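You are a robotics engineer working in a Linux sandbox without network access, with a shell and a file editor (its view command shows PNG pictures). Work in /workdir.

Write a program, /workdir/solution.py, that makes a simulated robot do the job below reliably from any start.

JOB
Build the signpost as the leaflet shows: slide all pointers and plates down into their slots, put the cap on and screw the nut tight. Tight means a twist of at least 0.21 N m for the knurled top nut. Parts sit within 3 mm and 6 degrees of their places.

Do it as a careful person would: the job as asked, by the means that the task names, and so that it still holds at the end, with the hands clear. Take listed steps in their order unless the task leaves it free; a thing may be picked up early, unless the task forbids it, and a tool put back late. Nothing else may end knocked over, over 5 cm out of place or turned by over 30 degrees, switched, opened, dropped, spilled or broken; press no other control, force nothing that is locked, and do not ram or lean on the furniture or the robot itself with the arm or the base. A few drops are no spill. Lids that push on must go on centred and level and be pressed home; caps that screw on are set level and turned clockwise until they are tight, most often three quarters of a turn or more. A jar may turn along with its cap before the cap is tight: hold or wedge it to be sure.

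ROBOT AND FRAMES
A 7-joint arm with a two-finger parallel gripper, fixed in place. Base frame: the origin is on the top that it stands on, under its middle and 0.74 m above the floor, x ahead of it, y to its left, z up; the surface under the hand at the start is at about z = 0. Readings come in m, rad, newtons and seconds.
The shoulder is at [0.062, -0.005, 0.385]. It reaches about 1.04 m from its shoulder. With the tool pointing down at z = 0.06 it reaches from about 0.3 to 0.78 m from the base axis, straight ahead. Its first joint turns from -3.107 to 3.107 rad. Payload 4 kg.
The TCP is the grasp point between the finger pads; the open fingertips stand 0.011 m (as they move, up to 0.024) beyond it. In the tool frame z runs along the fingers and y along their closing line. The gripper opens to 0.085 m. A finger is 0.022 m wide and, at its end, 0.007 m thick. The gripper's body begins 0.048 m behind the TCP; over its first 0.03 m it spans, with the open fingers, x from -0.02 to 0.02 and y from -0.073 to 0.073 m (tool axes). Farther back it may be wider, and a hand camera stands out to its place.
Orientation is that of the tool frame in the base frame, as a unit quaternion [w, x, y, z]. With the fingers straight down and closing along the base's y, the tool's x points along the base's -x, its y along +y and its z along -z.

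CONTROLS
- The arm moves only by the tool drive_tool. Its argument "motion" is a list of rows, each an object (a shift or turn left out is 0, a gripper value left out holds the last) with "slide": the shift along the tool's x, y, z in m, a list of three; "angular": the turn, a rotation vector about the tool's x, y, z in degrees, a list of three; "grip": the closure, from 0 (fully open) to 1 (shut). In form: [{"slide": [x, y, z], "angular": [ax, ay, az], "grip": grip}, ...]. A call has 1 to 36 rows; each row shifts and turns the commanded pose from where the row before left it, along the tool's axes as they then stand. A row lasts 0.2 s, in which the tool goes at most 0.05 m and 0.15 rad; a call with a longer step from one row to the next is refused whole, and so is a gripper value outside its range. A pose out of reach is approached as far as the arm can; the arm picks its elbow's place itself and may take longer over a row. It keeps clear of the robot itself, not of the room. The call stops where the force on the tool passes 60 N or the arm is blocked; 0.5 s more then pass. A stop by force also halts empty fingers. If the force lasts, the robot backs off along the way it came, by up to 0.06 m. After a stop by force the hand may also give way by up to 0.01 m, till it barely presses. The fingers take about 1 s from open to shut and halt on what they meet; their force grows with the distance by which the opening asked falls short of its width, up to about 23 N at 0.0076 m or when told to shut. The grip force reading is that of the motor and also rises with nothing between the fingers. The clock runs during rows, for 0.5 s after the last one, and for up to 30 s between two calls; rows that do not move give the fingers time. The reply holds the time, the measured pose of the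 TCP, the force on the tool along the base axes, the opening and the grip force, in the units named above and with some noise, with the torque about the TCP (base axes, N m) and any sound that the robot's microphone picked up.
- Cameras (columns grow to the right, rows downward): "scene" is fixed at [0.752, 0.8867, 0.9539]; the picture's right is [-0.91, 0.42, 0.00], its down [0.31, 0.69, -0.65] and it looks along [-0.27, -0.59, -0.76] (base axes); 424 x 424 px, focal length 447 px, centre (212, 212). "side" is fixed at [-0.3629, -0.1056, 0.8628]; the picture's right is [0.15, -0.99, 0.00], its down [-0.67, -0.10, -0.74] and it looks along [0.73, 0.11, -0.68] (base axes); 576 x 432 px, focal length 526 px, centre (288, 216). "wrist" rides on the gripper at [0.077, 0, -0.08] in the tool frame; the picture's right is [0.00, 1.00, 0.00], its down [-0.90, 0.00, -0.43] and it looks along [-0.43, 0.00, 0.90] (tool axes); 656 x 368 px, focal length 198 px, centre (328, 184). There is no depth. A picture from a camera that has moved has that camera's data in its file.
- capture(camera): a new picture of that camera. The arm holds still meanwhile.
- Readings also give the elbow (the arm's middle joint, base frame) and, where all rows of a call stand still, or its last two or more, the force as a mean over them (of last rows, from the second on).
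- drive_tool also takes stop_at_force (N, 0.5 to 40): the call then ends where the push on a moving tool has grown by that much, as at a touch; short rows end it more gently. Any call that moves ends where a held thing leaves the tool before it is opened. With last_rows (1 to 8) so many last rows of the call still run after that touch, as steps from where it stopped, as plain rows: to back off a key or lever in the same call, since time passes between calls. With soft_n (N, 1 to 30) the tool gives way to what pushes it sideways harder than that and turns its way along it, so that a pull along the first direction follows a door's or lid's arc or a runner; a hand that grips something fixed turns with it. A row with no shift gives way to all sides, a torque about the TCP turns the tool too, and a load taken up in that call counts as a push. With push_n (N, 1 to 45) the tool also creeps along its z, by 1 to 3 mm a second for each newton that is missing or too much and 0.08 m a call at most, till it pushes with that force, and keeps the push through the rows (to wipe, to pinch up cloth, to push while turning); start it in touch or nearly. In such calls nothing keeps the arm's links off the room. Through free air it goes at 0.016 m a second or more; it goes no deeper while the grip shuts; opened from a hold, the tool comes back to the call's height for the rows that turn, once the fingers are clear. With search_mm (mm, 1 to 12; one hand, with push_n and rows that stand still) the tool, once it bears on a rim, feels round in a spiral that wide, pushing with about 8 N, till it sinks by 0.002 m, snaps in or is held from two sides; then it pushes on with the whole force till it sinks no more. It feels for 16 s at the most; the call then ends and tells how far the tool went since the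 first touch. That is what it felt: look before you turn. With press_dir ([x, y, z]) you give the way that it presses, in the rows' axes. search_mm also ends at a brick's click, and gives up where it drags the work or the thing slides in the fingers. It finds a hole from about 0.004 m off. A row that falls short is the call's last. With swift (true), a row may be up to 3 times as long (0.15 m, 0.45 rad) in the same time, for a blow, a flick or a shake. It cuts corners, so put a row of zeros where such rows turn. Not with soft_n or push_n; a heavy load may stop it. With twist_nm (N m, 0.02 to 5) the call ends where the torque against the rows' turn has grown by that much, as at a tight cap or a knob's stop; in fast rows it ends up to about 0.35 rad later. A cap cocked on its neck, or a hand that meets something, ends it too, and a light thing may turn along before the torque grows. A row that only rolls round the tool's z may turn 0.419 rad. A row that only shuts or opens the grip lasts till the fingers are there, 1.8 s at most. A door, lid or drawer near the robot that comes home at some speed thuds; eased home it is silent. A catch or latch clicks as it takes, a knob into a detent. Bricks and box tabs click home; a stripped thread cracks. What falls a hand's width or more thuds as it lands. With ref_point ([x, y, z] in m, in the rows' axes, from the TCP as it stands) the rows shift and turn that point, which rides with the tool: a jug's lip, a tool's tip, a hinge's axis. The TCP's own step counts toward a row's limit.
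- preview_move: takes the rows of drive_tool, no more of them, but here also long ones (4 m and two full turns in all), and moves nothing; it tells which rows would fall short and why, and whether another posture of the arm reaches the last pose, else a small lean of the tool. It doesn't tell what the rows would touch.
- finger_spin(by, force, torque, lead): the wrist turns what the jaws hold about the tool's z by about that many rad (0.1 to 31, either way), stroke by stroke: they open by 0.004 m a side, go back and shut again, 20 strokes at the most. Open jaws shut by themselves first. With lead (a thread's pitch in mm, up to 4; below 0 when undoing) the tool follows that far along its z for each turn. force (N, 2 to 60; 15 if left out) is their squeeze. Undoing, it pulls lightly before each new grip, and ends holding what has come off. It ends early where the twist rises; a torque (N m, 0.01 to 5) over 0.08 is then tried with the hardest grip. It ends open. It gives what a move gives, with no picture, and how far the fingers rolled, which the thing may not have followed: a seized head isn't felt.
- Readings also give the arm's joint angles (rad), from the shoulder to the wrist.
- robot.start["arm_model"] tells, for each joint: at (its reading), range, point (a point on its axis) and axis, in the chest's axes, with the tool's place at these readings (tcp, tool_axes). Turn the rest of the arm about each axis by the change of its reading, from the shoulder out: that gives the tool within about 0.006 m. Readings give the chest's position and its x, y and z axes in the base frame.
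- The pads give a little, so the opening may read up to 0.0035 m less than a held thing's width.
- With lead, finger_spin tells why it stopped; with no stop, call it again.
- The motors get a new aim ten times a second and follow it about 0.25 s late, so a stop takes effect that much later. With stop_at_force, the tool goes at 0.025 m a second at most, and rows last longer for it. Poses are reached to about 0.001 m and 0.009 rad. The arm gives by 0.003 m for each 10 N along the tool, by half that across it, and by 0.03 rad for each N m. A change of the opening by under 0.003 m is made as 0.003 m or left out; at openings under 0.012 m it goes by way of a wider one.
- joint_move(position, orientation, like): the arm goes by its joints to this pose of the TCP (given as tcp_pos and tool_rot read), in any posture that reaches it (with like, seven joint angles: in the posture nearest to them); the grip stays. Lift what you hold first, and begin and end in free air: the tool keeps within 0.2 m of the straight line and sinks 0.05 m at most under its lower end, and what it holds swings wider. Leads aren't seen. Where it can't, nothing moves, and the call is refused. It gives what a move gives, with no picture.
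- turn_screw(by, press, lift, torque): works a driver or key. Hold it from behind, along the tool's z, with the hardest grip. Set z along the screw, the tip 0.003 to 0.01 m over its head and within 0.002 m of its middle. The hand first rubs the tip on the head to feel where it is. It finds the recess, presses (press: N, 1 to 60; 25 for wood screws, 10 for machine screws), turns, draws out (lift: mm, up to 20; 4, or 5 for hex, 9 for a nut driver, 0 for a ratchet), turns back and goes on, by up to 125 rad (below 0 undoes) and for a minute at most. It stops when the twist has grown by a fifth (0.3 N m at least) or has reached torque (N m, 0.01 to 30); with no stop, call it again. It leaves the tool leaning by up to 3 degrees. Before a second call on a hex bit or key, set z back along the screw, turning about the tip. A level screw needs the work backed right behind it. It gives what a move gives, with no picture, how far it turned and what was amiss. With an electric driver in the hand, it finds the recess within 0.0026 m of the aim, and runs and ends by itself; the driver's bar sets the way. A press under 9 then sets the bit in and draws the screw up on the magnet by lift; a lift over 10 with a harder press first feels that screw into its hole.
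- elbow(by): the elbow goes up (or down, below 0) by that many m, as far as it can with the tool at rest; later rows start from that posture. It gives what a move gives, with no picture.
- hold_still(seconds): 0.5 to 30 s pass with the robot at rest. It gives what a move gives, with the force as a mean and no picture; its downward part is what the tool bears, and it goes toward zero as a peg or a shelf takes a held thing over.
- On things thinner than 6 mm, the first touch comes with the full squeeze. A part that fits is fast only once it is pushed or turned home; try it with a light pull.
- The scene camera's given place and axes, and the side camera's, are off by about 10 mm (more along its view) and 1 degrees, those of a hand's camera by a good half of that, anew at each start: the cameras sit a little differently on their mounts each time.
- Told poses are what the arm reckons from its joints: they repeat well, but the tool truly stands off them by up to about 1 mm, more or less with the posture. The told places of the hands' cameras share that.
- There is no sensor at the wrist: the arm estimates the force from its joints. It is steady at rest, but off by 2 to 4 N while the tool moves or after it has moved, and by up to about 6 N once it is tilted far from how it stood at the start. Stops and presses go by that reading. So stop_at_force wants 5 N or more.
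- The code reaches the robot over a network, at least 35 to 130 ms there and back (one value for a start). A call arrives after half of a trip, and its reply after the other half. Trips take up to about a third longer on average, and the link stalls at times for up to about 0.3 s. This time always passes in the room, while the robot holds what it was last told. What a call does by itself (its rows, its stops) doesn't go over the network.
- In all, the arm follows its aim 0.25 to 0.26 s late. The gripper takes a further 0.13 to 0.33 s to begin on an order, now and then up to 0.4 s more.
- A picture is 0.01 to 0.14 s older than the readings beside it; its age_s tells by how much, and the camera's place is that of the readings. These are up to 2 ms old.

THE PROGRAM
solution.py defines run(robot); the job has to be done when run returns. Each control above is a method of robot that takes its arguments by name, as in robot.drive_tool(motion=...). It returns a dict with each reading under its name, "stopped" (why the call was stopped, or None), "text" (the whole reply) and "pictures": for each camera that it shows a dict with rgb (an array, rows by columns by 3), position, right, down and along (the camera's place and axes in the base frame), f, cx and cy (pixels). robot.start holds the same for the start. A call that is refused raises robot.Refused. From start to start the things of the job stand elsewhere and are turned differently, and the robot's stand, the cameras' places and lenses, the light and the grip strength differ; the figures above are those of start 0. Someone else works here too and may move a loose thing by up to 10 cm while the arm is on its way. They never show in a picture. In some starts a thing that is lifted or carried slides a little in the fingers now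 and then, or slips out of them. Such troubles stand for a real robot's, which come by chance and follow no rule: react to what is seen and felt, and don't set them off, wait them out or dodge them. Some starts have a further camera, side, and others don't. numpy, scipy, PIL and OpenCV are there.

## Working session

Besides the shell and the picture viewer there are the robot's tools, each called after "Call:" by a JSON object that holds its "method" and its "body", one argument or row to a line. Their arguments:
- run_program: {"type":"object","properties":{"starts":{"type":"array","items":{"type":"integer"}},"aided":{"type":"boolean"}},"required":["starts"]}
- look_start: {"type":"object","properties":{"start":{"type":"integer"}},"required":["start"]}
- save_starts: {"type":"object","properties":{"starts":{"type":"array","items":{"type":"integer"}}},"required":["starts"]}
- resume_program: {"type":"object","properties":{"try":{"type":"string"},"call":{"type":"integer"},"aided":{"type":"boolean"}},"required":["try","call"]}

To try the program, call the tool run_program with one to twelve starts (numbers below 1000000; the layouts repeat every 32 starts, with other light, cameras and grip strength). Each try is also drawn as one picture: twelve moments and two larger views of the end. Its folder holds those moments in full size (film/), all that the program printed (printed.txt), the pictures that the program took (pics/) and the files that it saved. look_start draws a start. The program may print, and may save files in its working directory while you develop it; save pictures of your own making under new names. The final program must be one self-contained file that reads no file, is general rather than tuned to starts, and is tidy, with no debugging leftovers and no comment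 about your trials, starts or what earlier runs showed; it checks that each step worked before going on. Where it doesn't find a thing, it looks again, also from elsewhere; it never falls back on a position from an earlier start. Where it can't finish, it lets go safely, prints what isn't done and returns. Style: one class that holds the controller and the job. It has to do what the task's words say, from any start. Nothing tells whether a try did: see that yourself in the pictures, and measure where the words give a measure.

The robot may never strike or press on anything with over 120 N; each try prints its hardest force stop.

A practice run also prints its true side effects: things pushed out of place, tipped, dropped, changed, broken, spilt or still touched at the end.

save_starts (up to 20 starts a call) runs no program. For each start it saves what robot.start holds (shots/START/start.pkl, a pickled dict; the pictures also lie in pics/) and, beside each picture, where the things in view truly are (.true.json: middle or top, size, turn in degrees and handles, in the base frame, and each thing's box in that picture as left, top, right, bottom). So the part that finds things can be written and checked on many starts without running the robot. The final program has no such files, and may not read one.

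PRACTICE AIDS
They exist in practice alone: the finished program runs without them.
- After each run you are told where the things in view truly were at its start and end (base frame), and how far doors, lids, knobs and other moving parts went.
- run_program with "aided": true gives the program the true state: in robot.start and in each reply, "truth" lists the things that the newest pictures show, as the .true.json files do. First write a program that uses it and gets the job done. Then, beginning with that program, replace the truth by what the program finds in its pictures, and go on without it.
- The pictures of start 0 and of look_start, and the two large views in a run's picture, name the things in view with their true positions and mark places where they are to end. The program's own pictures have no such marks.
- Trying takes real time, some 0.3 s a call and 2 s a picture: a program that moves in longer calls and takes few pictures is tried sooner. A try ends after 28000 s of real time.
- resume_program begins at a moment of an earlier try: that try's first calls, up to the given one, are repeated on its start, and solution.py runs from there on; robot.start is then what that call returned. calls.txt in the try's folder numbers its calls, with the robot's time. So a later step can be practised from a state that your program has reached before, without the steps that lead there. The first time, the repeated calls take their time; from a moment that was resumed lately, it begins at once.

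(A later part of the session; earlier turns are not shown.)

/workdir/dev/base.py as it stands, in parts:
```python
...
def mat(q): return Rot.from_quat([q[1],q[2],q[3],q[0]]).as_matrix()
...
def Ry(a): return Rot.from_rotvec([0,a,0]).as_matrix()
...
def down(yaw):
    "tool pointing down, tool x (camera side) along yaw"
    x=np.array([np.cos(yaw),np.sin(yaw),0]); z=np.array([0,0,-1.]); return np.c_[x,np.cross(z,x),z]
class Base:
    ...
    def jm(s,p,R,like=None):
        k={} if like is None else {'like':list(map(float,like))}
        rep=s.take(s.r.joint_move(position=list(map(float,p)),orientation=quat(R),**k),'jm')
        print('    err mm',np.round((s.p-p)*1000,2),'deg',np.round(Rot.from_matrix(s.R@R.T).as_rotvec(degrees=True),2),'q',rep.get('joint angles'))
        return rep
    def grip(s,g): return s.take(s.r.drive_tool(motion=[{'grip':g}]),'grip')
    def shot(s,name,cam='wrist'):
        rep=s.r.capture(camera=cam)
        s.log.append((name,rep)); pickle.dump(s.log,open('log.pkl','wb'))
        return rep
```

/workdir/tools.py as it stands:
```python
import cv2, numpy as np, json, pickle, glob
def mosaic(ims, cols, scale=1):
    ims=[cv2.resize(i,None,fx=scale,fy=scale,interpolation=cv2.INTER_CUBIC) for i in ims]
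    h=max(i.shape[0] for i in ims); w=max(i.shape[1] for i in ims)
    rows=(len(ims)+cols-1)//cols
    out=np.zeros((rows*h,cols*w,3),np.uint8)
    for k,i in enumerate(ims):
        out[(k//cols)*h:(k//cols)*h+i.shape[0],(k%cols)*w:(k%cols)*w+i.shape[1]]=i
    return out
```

View /workdir/tmp/a.png

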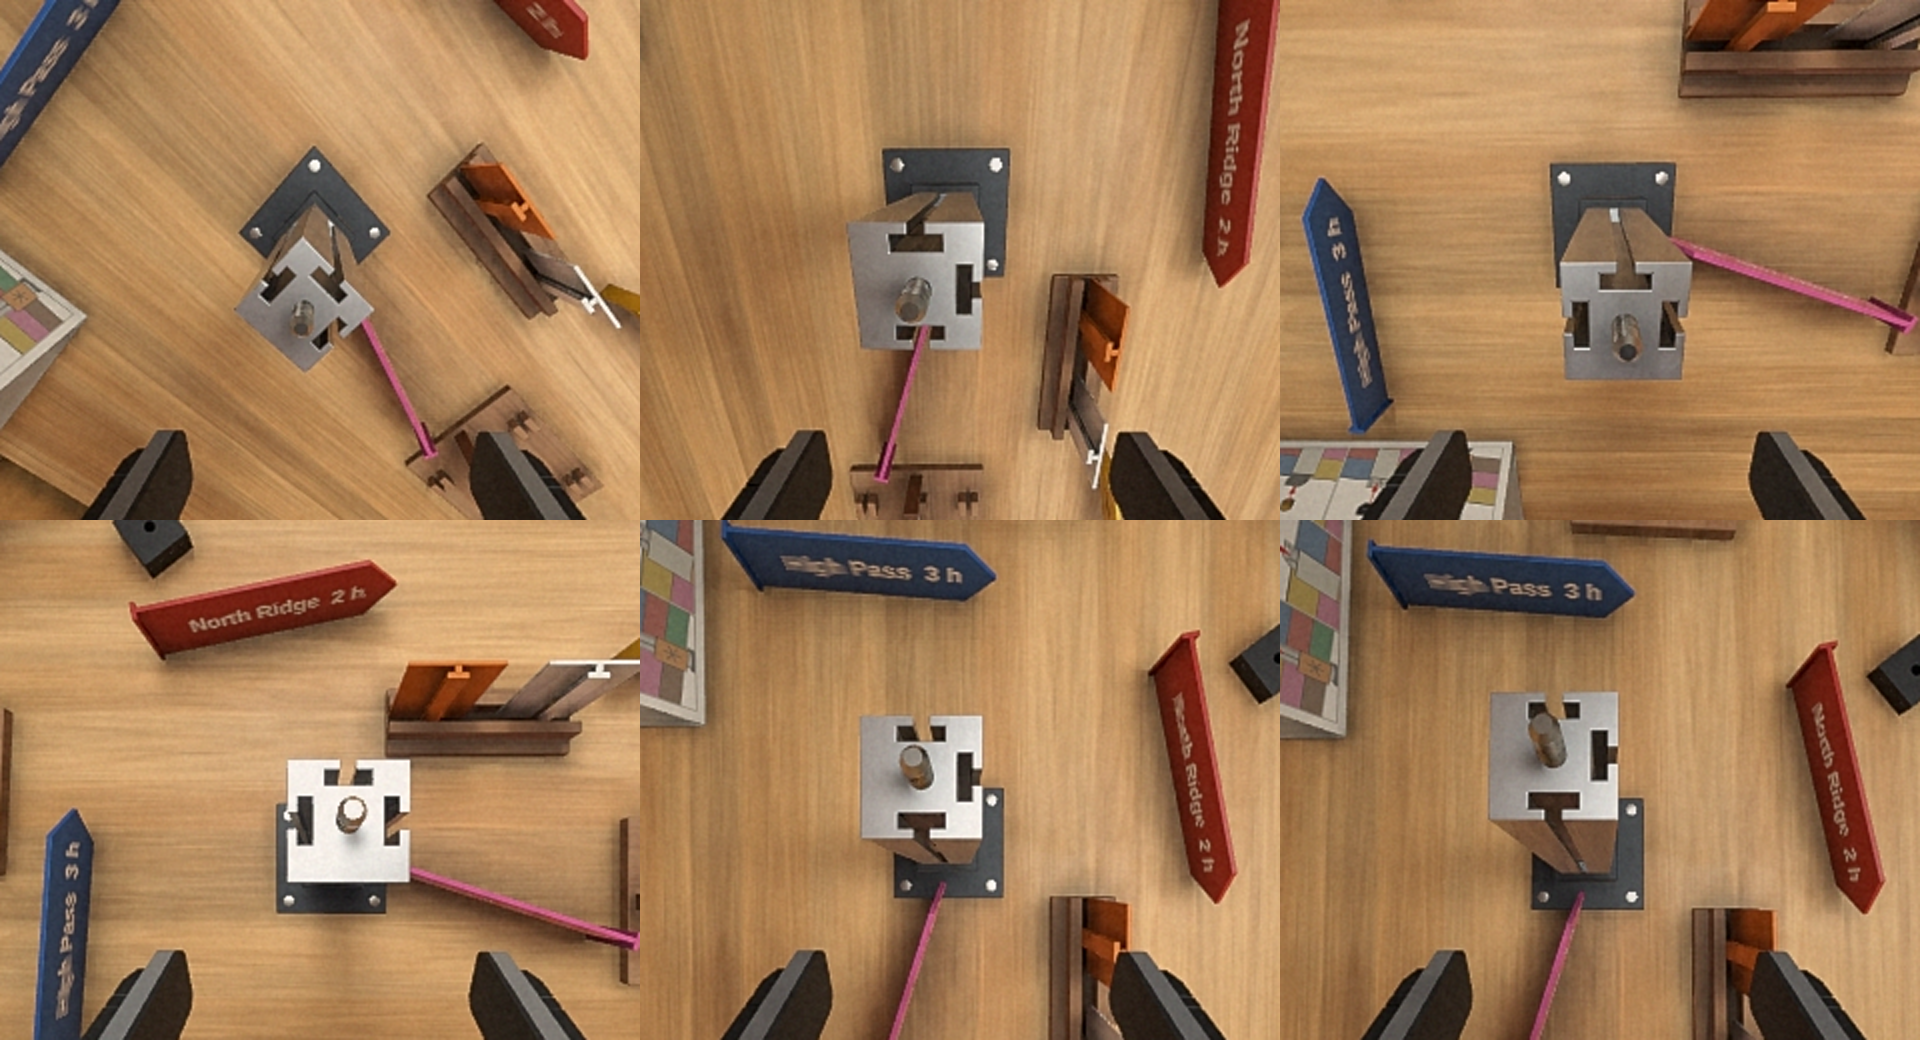

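View /workdir/tmp/b.png

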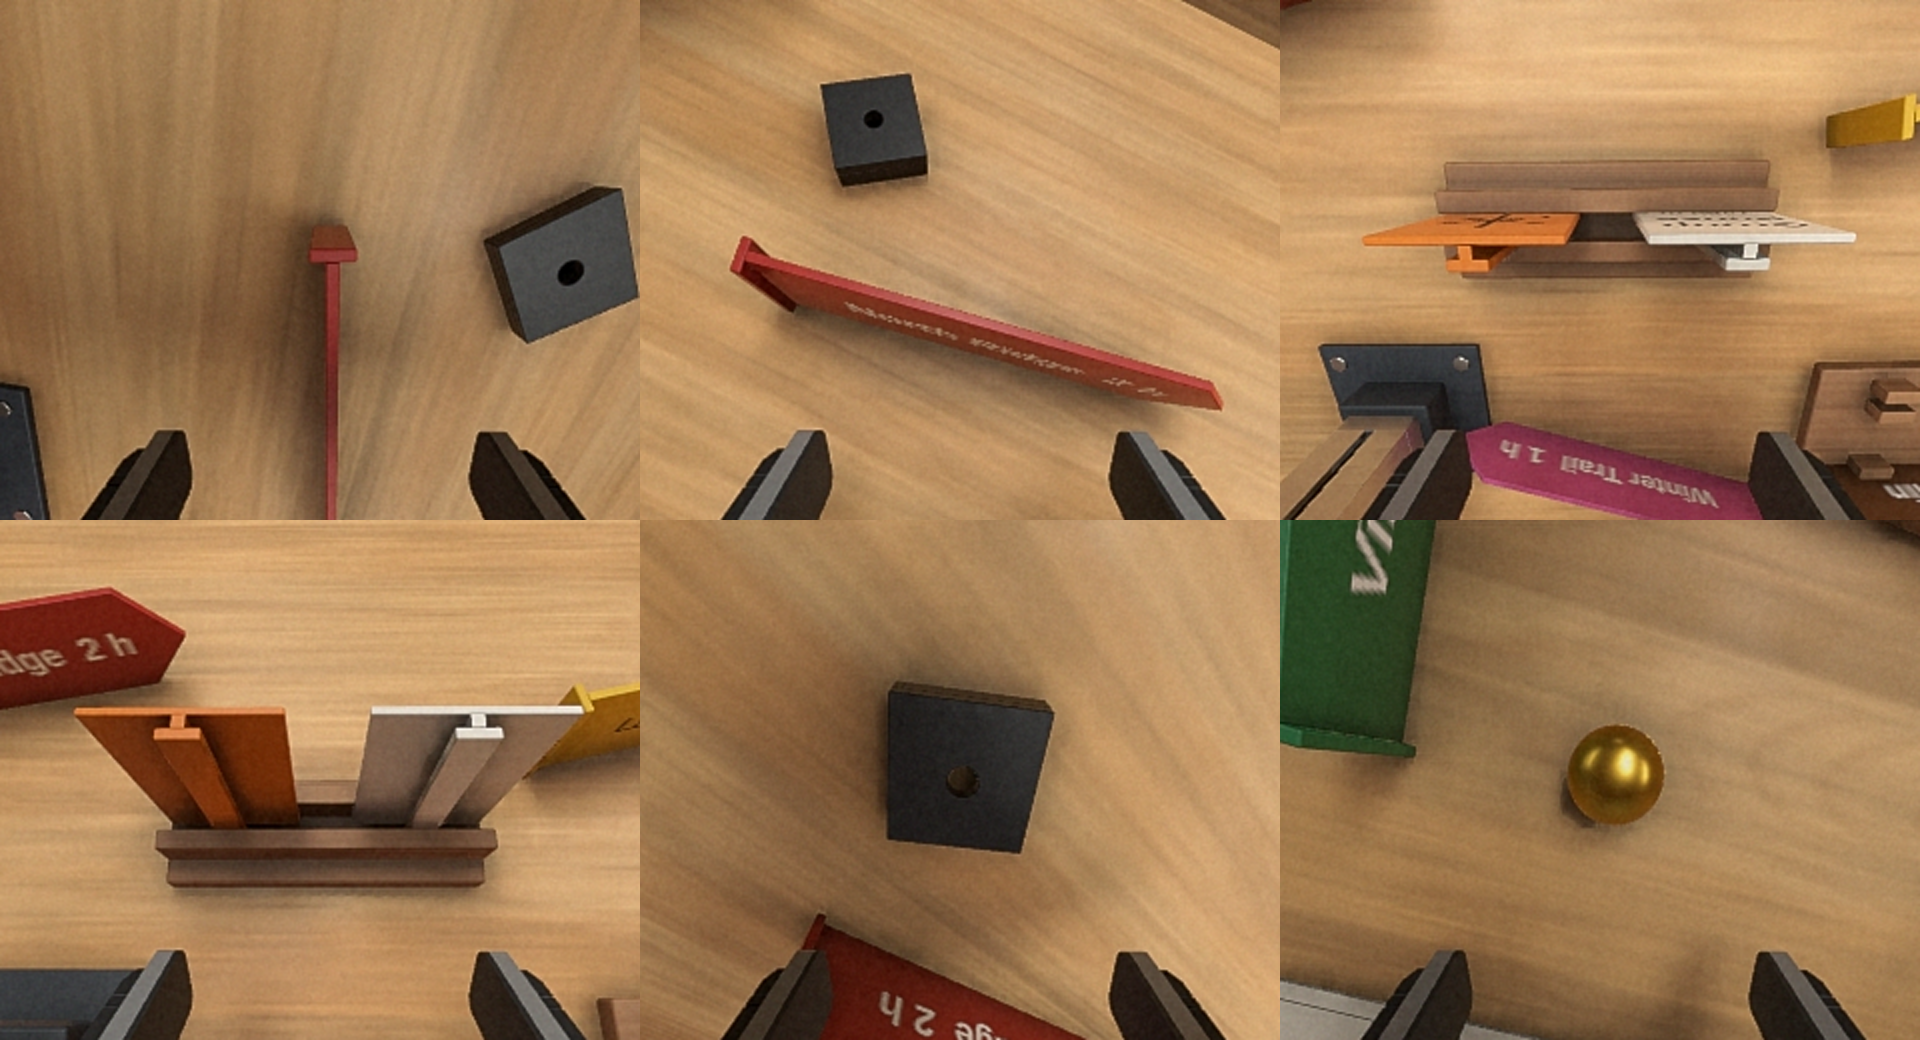

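```bash
cd /workdir; cat > dev/kin.py <<'E'
def skew(v):
    return np.array([[0,-v[2],v[1]],[v[2],0,-v[0]],[-v[1],v[0],0.]])
class Kin:
    def __init__(s,start):
        m=start['arm_model']; C=np.array(start['chest axes']).T; o=np.array(start['chest position'])
        s.q0=np.array(m['at']); s.lim=np.array(m['range'])
        s.pt=np.array(m['point'])@C.T+o; ax=np.array(m['axis'])@C.T; s.ax=ax/np.linalg.norm(ax,axis=1)[:,None]
        s.p0=np.array(start['tcp_pos']); s.R0=mat(start['tool_rot'])
        s.K=np.array([skew(a) for a in s.ax]); s.K2=s.K@s.K
    def fk(s,q):
        q=np.atleast_2d(q); d=q-s.q0; n=len(q)
        R=np.tile(np.eye(3),(n,1,1)); t=np.zeros((n,3)); P=np.empty((n,7,3)); A=np.empty((n,7,3))
        for j in range(7):
            P[:,j]=R@s.pt[j]+t; A[:,j]=R@s.ax[j]
            R=R@(np.eye(3)+np.sin(d[:,j])[:,None,None]*s.K[j]+(1-np.cos(d[:,j]))[:,None,None]*s.K2[j])
            t=P[:,j]-R@s.pt[j]
        return R@s.p0+t,R@s.R0,P,A
    def ik(s,p,R,q,it=60):
        q=np.atleast_2d(np.array(q,float)).copy()
        for _ in range(it):
            pc,Rc,P,A=s.fk(q)
            e=np.c_[p-pc,0.3*Rot.from_matrix(R@Rc.transpose(0,2,1)).as_rotvec()]
            J=np.concatenate([np.cross(A,pc[:,None]-P),0.3*A],2)
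            dq=(J@np.linalg.solve(J.transpose(0,2,1)@J+1e-4*np.eye(6),e[...,None]))[...,0]
            dq*=np.minimum(1,0.4/np.abs(dq).max(1,keepdims=True).clip(1e-9))
            q=np.clip(q+dq,s.lim[:,0]+.02,s.lim[:,1]-.02)
        return q,np.linalg.norm(e,axis=1)
    def solve(s,p,R):
        az=np.arctan2(p[1],p[0]-0.06)
        seeds=np.array([[az,0.6,0,1.5,0,1.0,q7] for q7 in(-2.4,-.8,.8,2.4)])
        q,e=s.ik(p,R,seeds); c=e*1e3+np.abs(q[:,2])+np.abs(q[:,4])*.3
        return q[c.argmin()],e[c.argmin()]
E
cat > dev/e2.py <<'E'
def run(robot):
    b=Base(robot); k=Kin(robot.start)
    def J(p,R):
        p=np.array(p,float); q,e=k.solve(p,R); print('want',np.round(q,3),round(e,4))
        try:
            r=b.jm(p,R,q); pf=k.fk(r['joint angles'])[0][0]; print('    fk err',np.round((pf-b.p)*1e3,1))
        except robot.Refused as x: print('refused',x)
    J([0.5,0.12,0.3],down(np.pi))
    print(b.last['text'])
    # commanded pose tracking
    p0=b.p;R0=b.R
    for d in ([0,0,0],[0.0005,0,0],[0.0005,0,0],[0.0005,0,0],[-0.0005,0,0],[-0.0005,0,0],[-0.0005,0,0],[0,0.0003,0],[0,0.0003,0],[0,-0.0003,0],[0,-0.0003,0],[0,0,0.01],[0,0,-0.01],[0.04,0,0],[0,0,0],[-0.04,0,0],[0,0,0]):
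        b.last=robot.drive_tool(motion=[{'slide':d}]); print(d,np.round(R0.T@(b.p-p0)*1e3,1),np.round(Rot.from_matrix(R0.T@b.R).as_rotvec(degrees=True),2),b.last['force'],b.last['joint angles'])
    print(b.last['text'])
    b.last=robot.hold_still(seconds=2); print(np.round(R0.T@(b.p-p0)*1e3,1)); print(b.last['text'])
    # post views
    P=np.array([0.505,0.118,0])
    for i,yaw in enumerate((180,135,90,45,0,-45,-90,-135)):
        J(P+[0,0,0.27],down(np.radians(yaw))); b.shot('roll%d'%i)
    for i,(dx,dy,z) in enumerate(((0.1,0,.3),(0,0.12,.3),(0,-0.12,.3),(-0.1,0,.3),(0,0,.42))):
        J(P+[dx,dy,z],down(np.pi)); b.shot('tr%d'%i)
    J(P+[-0.05,0,0.35],down(np.pi)@Ry(-0.5)); b.shot('t1')
    J(P+[-0.11,0.0,0.25],down(np.pi)@Ry(-0.7)); b.shot('t2')
    J(P+[-0.1,0.0,0.15],down(np.pi)@Ry(-0.9)); b.shot('t3')
    J(P+[-0.1,0,0.35],down(np.pi))
    # gripper in front of the side camera
    c=robot.start['pictures']['side']
    for g in (0,0.35,1):
        for j,R in enumerate((down(np.radians(98)),down(np.radians(188)))):
            Rr=Rot.from_rotvec(c['right']*-0.5).as_matrix()@R if False else R
            if j==0: b.grip(g)
            J([0.3,0.33,0.3],Rr); b.shot('grip',cam='side');b.shot('grip',cam='scene'); 
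        b.shot('fing')
    for g in (0,0.35,1):
        b.grip(g)
        for j,y in enumerate((65+180,155)):
            a=np.array(robot.start['pictures']['scene']['along']); a[2]=0; a/=np.linalg.norm(a)
            ax=np.cross(a,[0,0,1])
            J([0.55,0.45,0.52],Rot.from_rotvec(ax*-0.6).as_matrix()@down(np.radians(y))); b.shot('grip2',cam='scene')
E
cat dev/base.py dev/kin.py dev/e2.py > solution.py
```

```text
(no output)
```

Call:
{"method": "run_program", "body": {
  "starts": [0]
}}

```text
start 0: the program ran to its end; ended at 229 s after 91 calls; force stops 0; side effects: none; picture: runs/005_start0/film.png
truly, at the start (base frame, m): yellow pointer middle [0.629, 0.472, 0.028], turned 58.0 degrees; pink pointer middle [0.64, 0.182, 0.028], turned -153.0 degrees; brown pointer middle [0.802, 0.343, 0.04], turned 46.0 degrees; blue pointer middle [0.414, -0.085, 0.028], turned 130.0 degrees; red pointer middle [0.348, 0.219, 0.028], turned 56.0 degrees; green pointer middle [0.19, -0.236, 0.028], turned 133.0 degrees; snowflake plate middle [0.497, 0.251, 0.051], turned 135.0 degrees; house name plate middle [0.56, 0.315, 0.051], turned 135.0 degrees; post cap middle [0.222, 0.2, 0.008], turned -7.0 degrees; knurled top nut middle [0.306, -0.249, 0.013], turned -120.0 degrees
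truly, at the end (base frame, m): yellow pointer middle [0.629, 0.472, 0.028], turned 58.0 degrees; pink pointer middle [0.64, 0.182, 0.028], turned -153.0 degrees; brown pointer middle [0.802, 0.343, 0.04], turned 46.0 degrees; blue pointer middle [0.414, -0.085, 0.028], turned 130.0 degrees; red pointer middle [0.348, 0.219, 0.028], turned 56.0 degrees; green pointer middle [0.19, -0.236, 0.028], turned 133.0 degrees; snowflake plate middle [0.497, 0.251, 0.051], turned 135.0 degrees; house name plate middle [0.56, 0.315, 0.051], turned 135.0 degrees; post cap middle [0.222, 0.2, 0.008], turned -7.0 degrees; knurled top nut middle [0.306, -0.249, 0.013], turned -120.0 degrees
F [-0.1, 0.9, 0.8] T [-0.24, 0.03, 0.04] w 0.0 17.8 None []
    err mm [0.1 0.  0.1] deg [-0.01  0.16 -0.13] q [0.976, 0.351, 0.052, 1.792, -0.023, 1.002, 0.794]
    fk err [ 0.6 -0.1  0. ]
want [ 0.945  0.349  0.009  1.796 -0.004  0.996  2.347] 0.0
jm t=137.1 [0.3    0.3301 0.2998] F [0.0, 0.2, -0.3] T [-0.07, -0.03, 0.02] w 0.0 18.4 None []
    err mm [ 0.   0.1 -0.2] deg [ 0.24 -0.1  -0.2 ] q [0.883, 0.351, -0.073, 1.796, 0.028, 0.991, 2.311]
    fk err [ 0.3  0.6 -0.1]
grip t=139.2 [0.3    0.3301 0.2997] F [-0.1, 0.3, -0.2] T [-0.07, -0.03, 0.02] w 0.0848 0.1 None []
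want [ 0.577  0.485 -0.055  1.029 -0.293  1.113 -2.565] 0.0
jm t=153.9 [0.5496 0.4499 0.5201] F [1.7, 0.2, 0.8] T [-0.16, 0.08, 0.1] w 0.0848 0.0 None []
    err mm [-0.4 -0.1  0.1] deg [-0.08 -0.09  0.08] q [0.588, 0.483, -0.033, 1.03, -0.304, 1.117, -2.555]
    fk err [ 0.3 -0.7  0.1]
want [ 0.587  0.482 -0.036  1.034 -0.305  1.112  2.155] 0.0
jm t=168.3 [0.5498 0.4503 0.5197] F [1.3, -0.2, 1.1] T [-0.17, 0.02, 0.06] w 0.0848 0.0 None []
    err mm [-0.2  0.3 -0.3] deg [ 0.19 -0.23  0.03] q [0.592, 0.48, -0.028, 1.038, -0.311, 1.107, 2.161]
    fk err [0.  0.2 0.6]
grip t=169.7 [0.5498 0.4503 0.5197] F [1.3, -0.2, 1.1] T [-0.18, 0.02, 0.06] w 0.0561 0.0 None []
want [ 0.577  0.485 -0.055  1.029 -0.293  1.113 -2.565] 0.0
jm t=184.0 [0.5499 0.45   0.5198] F [0.6, 0.3, 0.6] T [-0.33, -0.2, 0.02] w 0.0561 0.1 None []
    err mm [-0.1  0.  -0.2] deg [-0.1  -0.2  -0.12] q [0.588, 0.48, -0.038, 1.037, -0.297, 1.107, -2.562]
    fk err [-0.1 -0.4  0.2]
want [ 0.587  0.482 -0.036  1.034 -0.305  1.112  2.155] 0.0
jm t=198.4 [0.5498 0.4499 0.5203] F [1.4, -0.1, 0.5] T [-0.13, 0.02, 0.06] w 0.0561 0.2 None []
    err mm [-0.2 -0.1  0.3] deg [ 0.11 -0.11 -0.3 ] q [0.59, 0.48, -0.033, 1.037, -0.304, 1.108, 2.149]
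    fk err [ 0.1  0.1 -0. ]
grip t=200.6 [0.5505 0.4496 0.5195] F [0.3, 0.5, 0.7] T [-0.14, -0.07, -0.01] w 0.0 18.6 None []
want [ 0.577  0.485 -0.055  1.029 -0.293  1.113 -2.565] 0.0
jm t=214.9 [0.5496 0.4502 0.5204] F [1.6, -0.2, 0.9] T [-0.25, 0.03, 0.04] w 0.0 19.1 None []
    err mm [-0.4  0.2  0.4] deg [-0.02 -0.19  0.06] q [0.579, 0.482, -0.052, 1.035, -0.293, 1.108, -2.564]
    fk err [ 0.1 -0.3 -0.5]
want [ 0.587  0.482 -0.036  1.034 -0.305  1.112  2.155] 0.0
jm t=229.3 [0.5504 0.4497 0.5203] F [0.4, 0.3, 0.7] T [-0.18, -0.01, 0.04] w 0.0 18.3 None []
    err mm [ 0.4 -0.3  0.3] deg [ 0.11 -0.1   0.06] q [0.586, 0.482, -0.035, 1.035, -0.305, 1.11, 2.155]
    fk err [ 0.5 -0.5 -0.5]
```

```bash
cd /workdir; head -75 runs/005_start0/printed.txt | cut -c1-200
```

```text
want [ 0.172  0.455 -0.133  1.633  0.066  1.058  2.818] 0.0
jm t=2.4 [0.5003 0.1198 0.2998] F [1.1, -0.3, 0.4] T [-0.03, 0.22, 0.14] w 0.0853 0.0 None []
    err mm [ 0.3 -0.2 -0.2] deg [ 0.11 -0.    0.  ] q [0.152, 0.457, -0.162, 1.632, 0.08, 1.059, 2.805]
    fk err [-0.3  0.5  0.1]
clock: 2.4
tcp_pos: [0.5003, 0.1198, 0.2998]
tool_rot: [0.0, 0.0, 1.0, 0.001]
force: [1.1, -0.3, 0.4]
ft_torque: [-0.03, 0.22, 0.14]
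width: 0.0853
gripper_force: 0.0
joint angles: [0.152, 0.457, -0.162, 1.632, 0.08, 1.059, 2.805]
elbow: [0.2441, 0.0218, 0.7631]
chest position: [0.0, -0.0002, 0.3848]
chest axes: [[1.0, 0.0, 0.0], [0.0, 1.0, 0.0], [0.0, 0.0, 1.0]]
[0, 0, 0] [ 0.2  0.4 -0.4] [0.11 0.   0.  ] [1.2, -0.3, 0.4] [0.152, 0.457, -0.162, 1.632, 0.08, 1.059, 2.803]
[0.0005, 0, 0] [ 0.2  0.4 -0.4] [0.11 0.   0.  ] [1.1, -0.4, 0.3] [0.152, 0.457, -0.162, 1.632, 0.08, 1.059, 2.803]
[0.0005, 0, 0] [ 1.6  0.  -0.3] [0.11 0.   0.  ] [1.0, 0.6, 1.0] [0.152, 0.454, -0.162, 1.635, 0.08, 1.058, 2.803]
[0.0005, 0, 0] [ 1.6  0.1 -0.3] [0.11 0.   0.  ] [1.0, 0.7, 1.0] [0.152, 0.454, -0.162, 1.635, 0.08, 1.058, 2.803]
[-0.0005, 0, 0] [ 1.6  0.1 -0.3] [0.11 0.   0.  ] [1.0, 0.6, 1.0] [0.152, 0.454, -0.162, 1.635, 0.08, 1.058, 2.803]
[-0.0005, 0, 0] [ 1.6  0.1 -0.3] [0.11 0.   0.  ] [1.0, 0.5, 1.1] [0.152, 0.454, -0.162, 1.635, 0.08, 1.058, 2.803]
[-0.0005, 0, 0] [ 0.1  0.5 -0.3] [0.11 0.   0.  ] [0.1, 0.4, 1.0] [0.152, 0.457, -0.162, 1.63, 0.08, 1.059, 2.803]
[0, 0.0003, 0] [ 0.1  0.5 -0.2] [0.11 0.   0.  ] [0.2, 0.3, 1.0] [0.152, 0.457, -0.162, 1.63, 0.082, 1.059, 2.803]
[0, 0.0003, 0] [ 0.1  0.5 -0.3] [0.11 0.   0.  ] [0.1, 0.2, 1.1] [0.152, 0.457, -0.162, 1.63, 0.082, 1.059, 2.803]
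[0, -0.0003, 0] [ 0.1  0.5 -0.3] [0.11 0.   0.  ] [0.2, 0.2, 1.1] [0.152, 0.457, -0.162, 1.63, 0.08, 1.059, 2.803]
[0, -0.0003, 0] [ 0.1  0.5 -0.3] [0.11 0.   0.  ] [0.2, 0.4, 1.0] [0.152, 0.457, -0.162, 1.63, 0.08, 1.059, 2.803]
[0, 0, 0.01] [ 0.4  0.2 10. ] [0. 0. 0.] [-0.3, -0.3, 1.7] [0.152, 0.469, -0.164, 1.648, 0.086, 1.031, 2.8]
[0, 0, -0.01] [ 0.2  0.3 -0.7] [-0.   -0.11 -0.  ] [1.0, 0.2, 0.3] [0.148, 0.456, -0.168, 1.632, 0.084, 1.059, 2.801]
[0.04, 0, 0] [40.5  0.3 -0.2] [ 0.11 -0.23 -0.  ] [0.1, 0.4, 0.2] [0.152, 0.377, -0.183, 1.765, 0.08, 1.005, 2.775]
[0, 0, 0] [40.1  0.2 -0.1] [0.11 0.   0.  ] [0.5, 0.5, 0.0] [0.152, 0.379, -0.183, 1.759, 0.079, 1.009, 2.777]
[-0.04, 0, 0] [ 0.   0.2 -0.5] [-0.    0.11  0.  ] [0.6, 0.6, -0.3] [0.161, 0.457, -0.148, 1.628, 0.073, 1.063, 2.812]
[0, 0, 0] [ 0.4 -0.2 -0.3] [0.11 0.   0.  ] [0.4, 0.1, -0.4] [0.161, 0.456, -0.148, 1.634, 0.073, 1.059, 2.812]
clock: 15.1
tcp_pos: [0.4999, 0.1196, 0.3001]
tool_rot: [0.0, 0.0, 1.0, 0.0]
force: [0.4, 0.1, -0.4]
mean force: [0.42, 0.1, -0.36]
ft_torque: [-0.2, 0.21, 0.04]
width: 0.0853
gripper_force: 0.0
joint angles: [0.161, 0.456, -0.148, 1.634, 0.073, 1.059, 2.812]
elbow: [0.243, 0.024, 0.7629]
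joints allow a turn about the tool's z of: [6.283, -1.222]
chest position: [0.0, -0.0002, 0.3848]
chest axes: [[1.0, 0.0, 0.0], [0.0, 1.0, 0.0], [0.0, 0.0, 1.0]]
[ 0.5 -0.1 -0.3]
clock: 17.6
tcp_pos: [0.4998, 0.1197, 0.3001]
tool_rot: [0.0, 0.0, 1.0, 0.0]
force: [0.4, 0.0, -0.2]
mean force: [0.42, 0.03, -0.26]
ft_torque: [-0.19, 0.21, 0.03]
width: 0.0853
gripper_force: 0.0
joint angles: [0.161, 0.456, -0.148, 1.634, 0.073, 1.059, 2.812]
elbow: [0.243, 0.024, 0.7629]
chest position: [0.0, -0.0002, 0.3848]
chest axes: [[1.0, 0.0, 0.0], [0.0, 1.0, 0.0], [0.0, 0.0, 1.0]]
want [ 0.167  0.501 -0.131  1.666  0.074  0.98   2.818] 0.0
jm t=18.6 [0.5051 0.1176 0.2699] F [0.4, 0.2, 1.1] T [-0.04, 0.06, 0.05] w 0.0853 0.1 None []
    err mm [ 0.1 -0.4 -0.1] deg [0.   0.11 0.  ] q [0.154, 0.503, -0.148, 1.665, 0.086, 0.981, 2.808]
    fk err [ 0.  -0.6 -0.2]
want [ 0.308  0.492  0.076  1.673 -0.044  0.977  2.14 ] 0.0
jm t=21.3 [0.5048 0.118  0.2703] F [0.9, 0.3, 0.6] T [-0.01, 0.11, 0.03] w 0.0853 0.1 None []
    err mm [-0.2  0.   0.3] deg [ 0.    0.   -0.03] q [0.274, 0.494, 0.026, 1.67, -0.016, 0.979, 2.115]
    fk err [-0.   0.1 -0.4]
want [ 0.164  0.501 -0.138  1.667  0.08   0.978  1.241] 0.0
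jm t=24.6 [0.5051 0.1181 0.2699] F [0.2, 0.2, -0.3] T [-0.24, 0.05, 0.0] w 0.0853 0.0 None []
    err mm [ 0.1  0.1 -0.1] deg [0.   0.16 0.16] q [0.171, 0.503, -0.126, 1.662, 0.072, 0.986, 1.251]
    fk err [-0.4 -0.5  0. ]
want [ 0.305  0.493  0.069  1.672 -0.038  0.977  0.563] 0.0
jm t=27.4 [0.5047 0.1182 0.2696] F [0.0, 0.9, 1.6] T [-0.27, 0.09, 0.15] w 0.0853 0.1 None []
    err mm [-0.3  0.2 -0.4] deg [ 0.04 -0.11 -0.08] q [0.3, 0.492, 0.065, 1.676, -0.037, 0.974, 0.562]
    fk err [-0.5 -1.2 -0.3]
want [ 0.16   0.503 -0.145  1.664  0.085  0.981 -0.335] 0.0
```

```bash
cd /workdir; python3 -c "
from tools import *
L=pickle.load(open('runs/005_start0/log.pkl','rb'))
print([(i,n,list(r['pictures'])) for i,(n,r) in enumerate(L)])
def im(i): 
    p=list(L[i][1]['pictures'].values())[0]; return p['rgb'][...,::-1].copy()
cv2.imwrite('tmp/a.png',mosaic([im(i) for i in (13,14,15,20,25,30)],2,1.4))
cv2.imwrite('tmp/b.png',mosaic([im(i)[0:260,110:370] for i in (31,32,33,34,35,36)],3,2))
cv2.imwrite('tmp/c.png',mosaic([im(i)[0:260,50:310] for i in (16,18,21,23,26,28)],3,2))
"
```

```text
[(0, 'roll0', ['wrist']), (1, 'roll1', ['wrist']), (2, 'roll2', ['wrist']), (3, 'roll3', ['wrist']), (4, 'roll4', ['wrist']), (5, 'roll5', ['wrist']), (6, 'roll6', ['wrist']), (7, 'roll7', ['wrist']), (8, 'tr0', ['wrist']), (9, 'tr1', ['wrist']), (10, 'tr2', ['wrist']), (11, 'tr3', ['wrist']), (12, 'tr4', ['wrist']), (13, 't1', ['wrist']), (14, 't2', ['wrist']), (15, 't3', ['wrist']), (16, 'grip', ['side']), (17, 'grip', ['scene']), (18, 'grip', ['side']), (19, 'grip', ['scene']), (20, 'fing', ['wrist']), (21, 'grip', ['side']), (22, 'grip', ['scene']), (23, 'grip', ['side']), (24, 'grip', ['scene']), (25, 'fing', ['wrist']), (26, 'grip', ['side']), (27, 'grip', ['scene']), (28, 'grip', ['side']),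 (29, 'grip', ['scene']), (30, 'fing', ['wrist']), (31, 'grip2', ['scene']), (32, 'grip2', ['scene']), (33, 'grip2', ['scene']), (34, 'grip2', ['scene']), (35, 'grip2', ['scene']), (36, 'grip2', ['scene'])]
```

View /workdir/tmp/a.png

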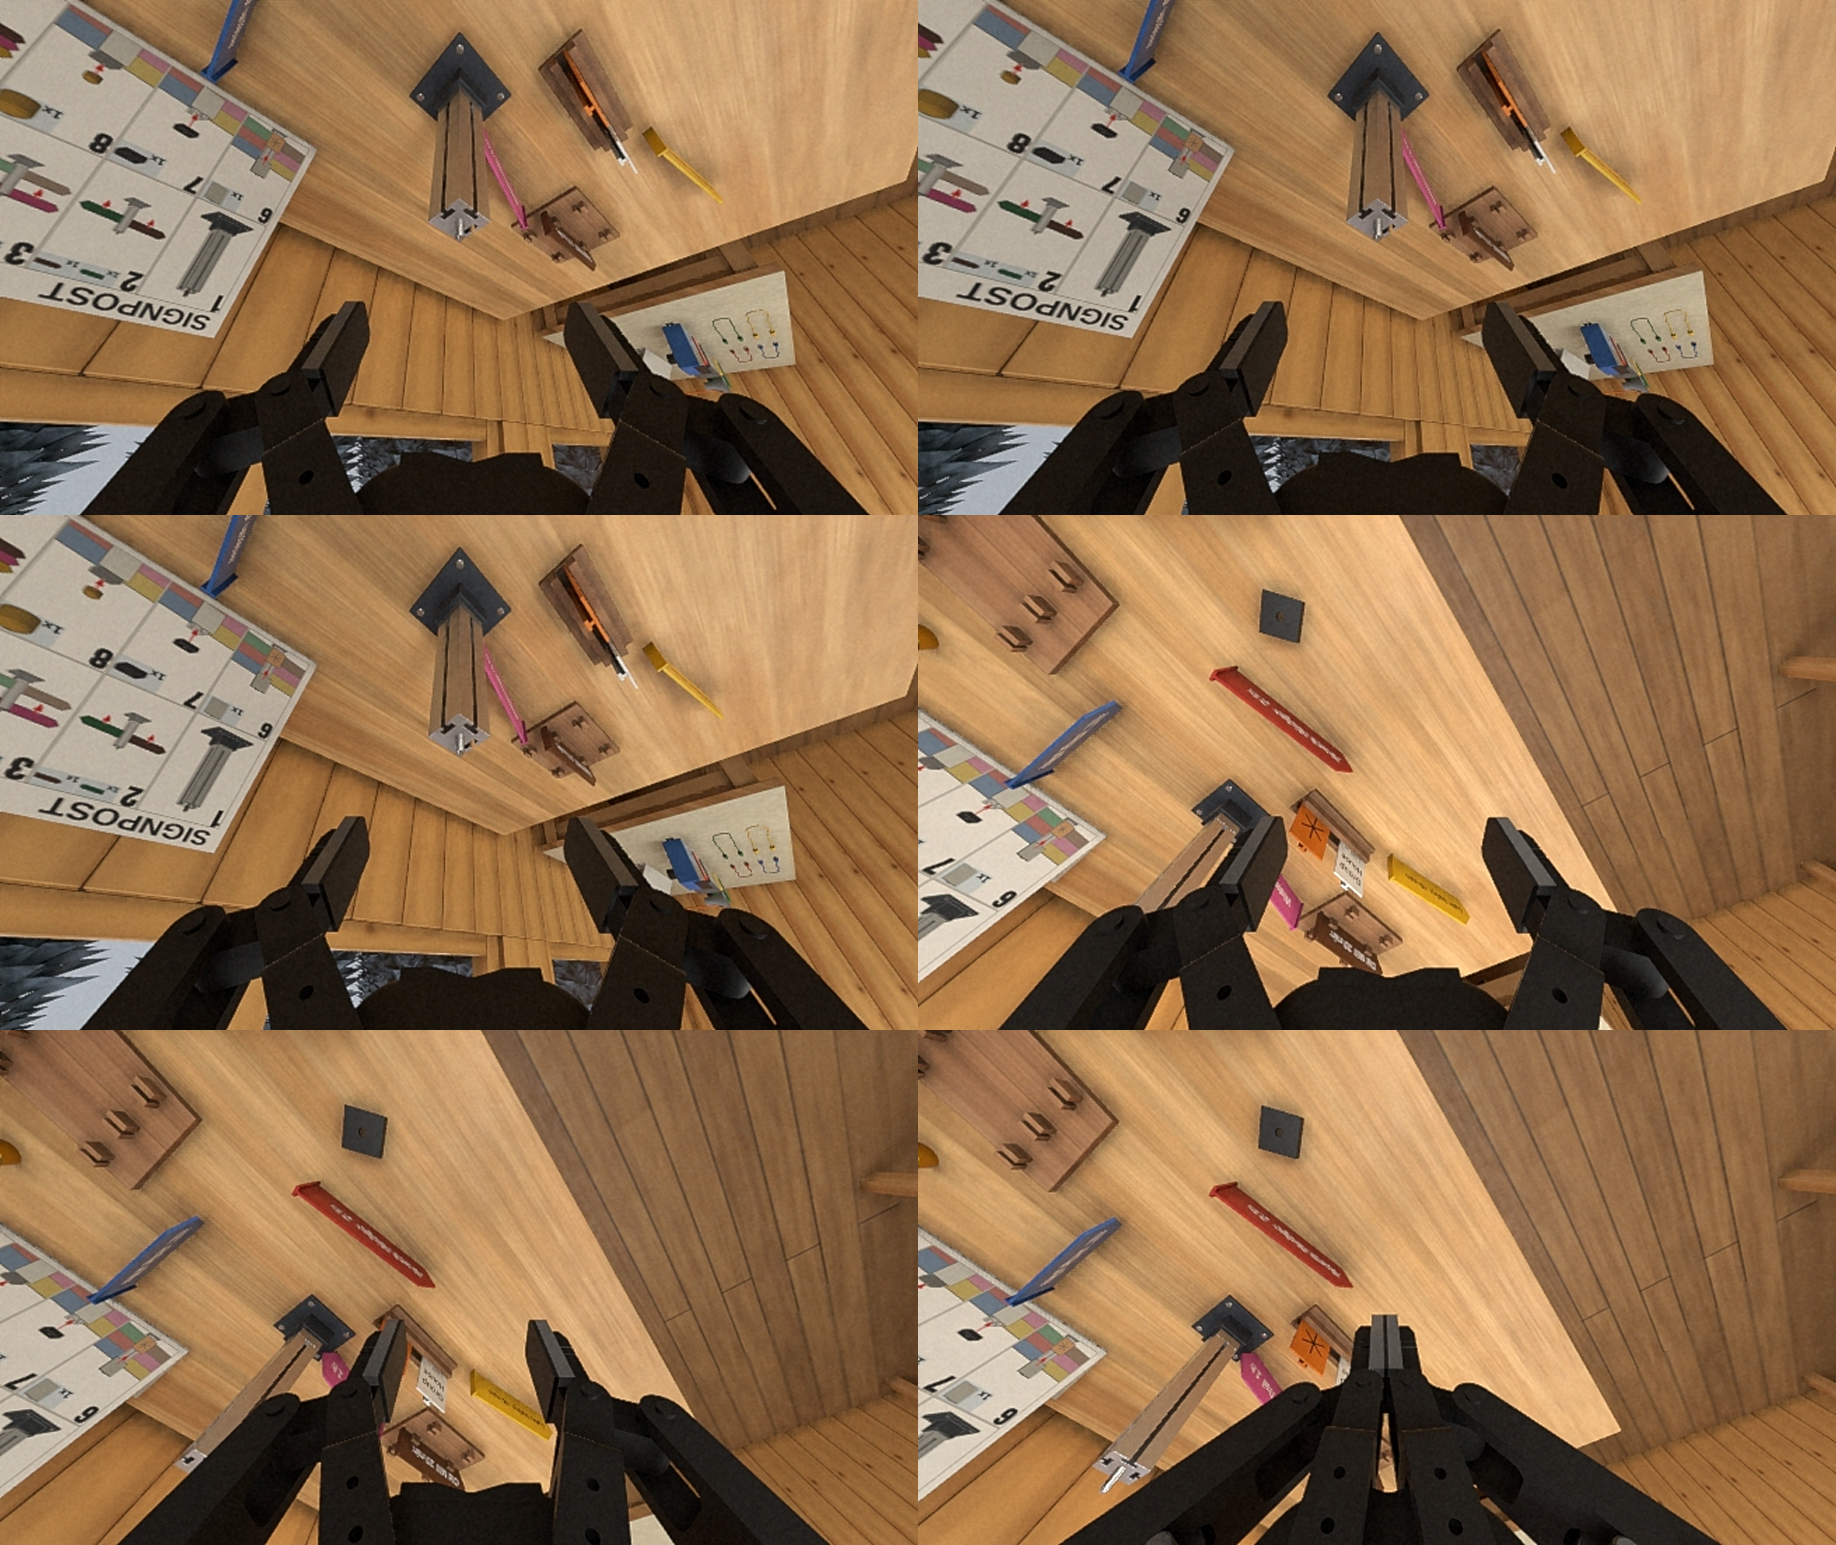

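View /workdir/tmp/b.png

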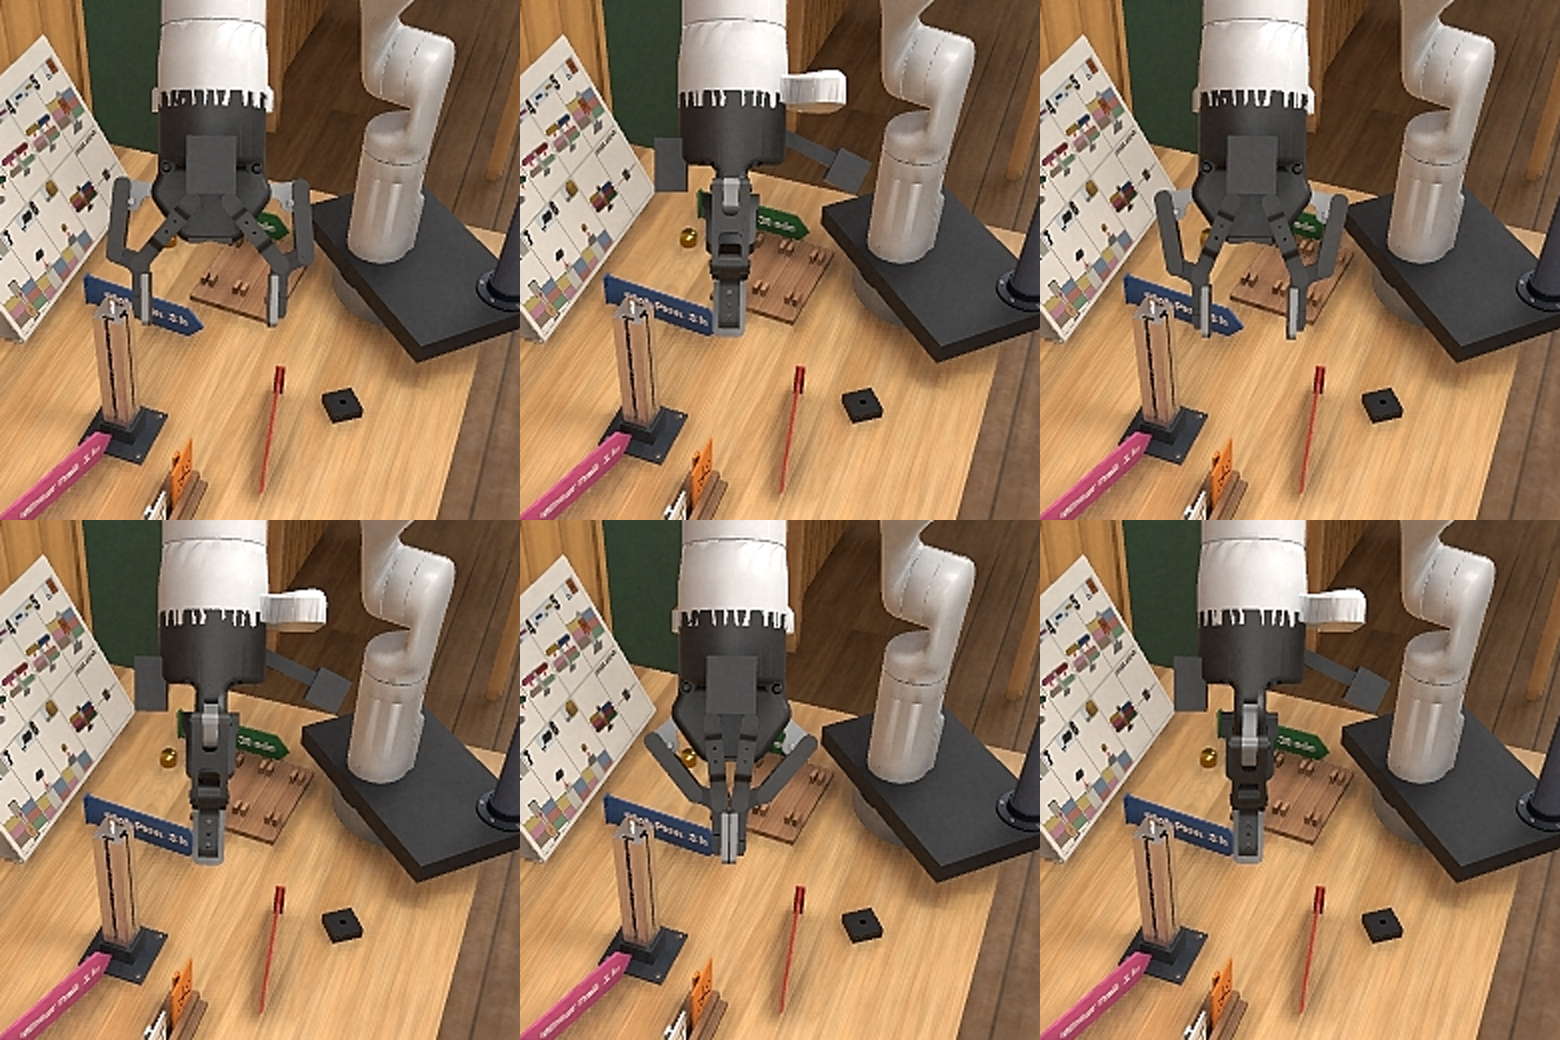

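```bash
cd /workdir; grep -B1 -i refused runs/005_start0/printed.txt | cut -c1-400; grep -A3 "^want" runs/005_start0/printed.txt | grep -E "^jm" | awk '{print $2}' | tr '\n' ' '; python3 -c "
from tools import *
exec(open('dev/base.py').read())
L=pickle.load(open('runs/005_start0/log.pkl','rb'))
def proj(c,X):
    d=X-c['position']; z=d@c['along']; return np.stack([c['cx']+c['f']*(d@c['right'])/z,c['cy']+c['f']*(d@c['down'])/z],-1)
out=[]
for i,y,ax in ((31,245,1),(32,155,0),(35,245,1)):
    c=L[i][1]['pictures']['scene']
    a=np.array(c['along']); a[2]=0; a/=np.linalg.norm(a); axx=np.cross(a,[0,0,1])
    R=Rot.from_rotvec(axx*-0.6).as_matrix()@down(np.radians(y)); p=np.array([0.55,0.45,0.52])
    im=cv2.resize(c['rgb'][...,::-1],None,fx=4,fy=4,interpolation=cv2.INTER_CUBIC)
    off=np.array([0.,0])
    for u in np.arange(-0.1,0.101,0.02):
        for z in np.arange(-0.2,0.021,0.02):
            X=np.zeros(3); X[ax]=u; X[2]=z
            q=proj(c,p+R@X)*4
            cv2.circle(im,tuple(np.int32(q)),4 if abs(u)<1e-6 or abs(z)<1e-6 else 2,(0,255,0),-1)
    out.append(im[0:760,540:1180])
cv2.imwrite('tmp/a.png',mosaic(out,3,1))
"
```

```text
want [ 0.015  0.362 -0.861  2.511 -1.212 -0.796 -2.595] 0.073
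refused it found no way there; nothing moved
want [ 0.262  1.399 -0.89   2.511 -0.937 -2.022 -3.034] 0.0839
refused it found no way there; nothing moved
t=2.4 t=18.6 t=21.3 t=24.6 t=27.4 t=30.8 t=33.5 t=36.9 t=39.6 t=56.0 t=57.6 t=74.6 t=92.1 t=94.3 t=97.7 t=100.4 t=107.6 t=112.9 t=119.6 t=124.8 t=131.8 t=137.1 t=153.9 t=168.3 t=184.0 t=198.4 t=214.9 t=229.3 
```

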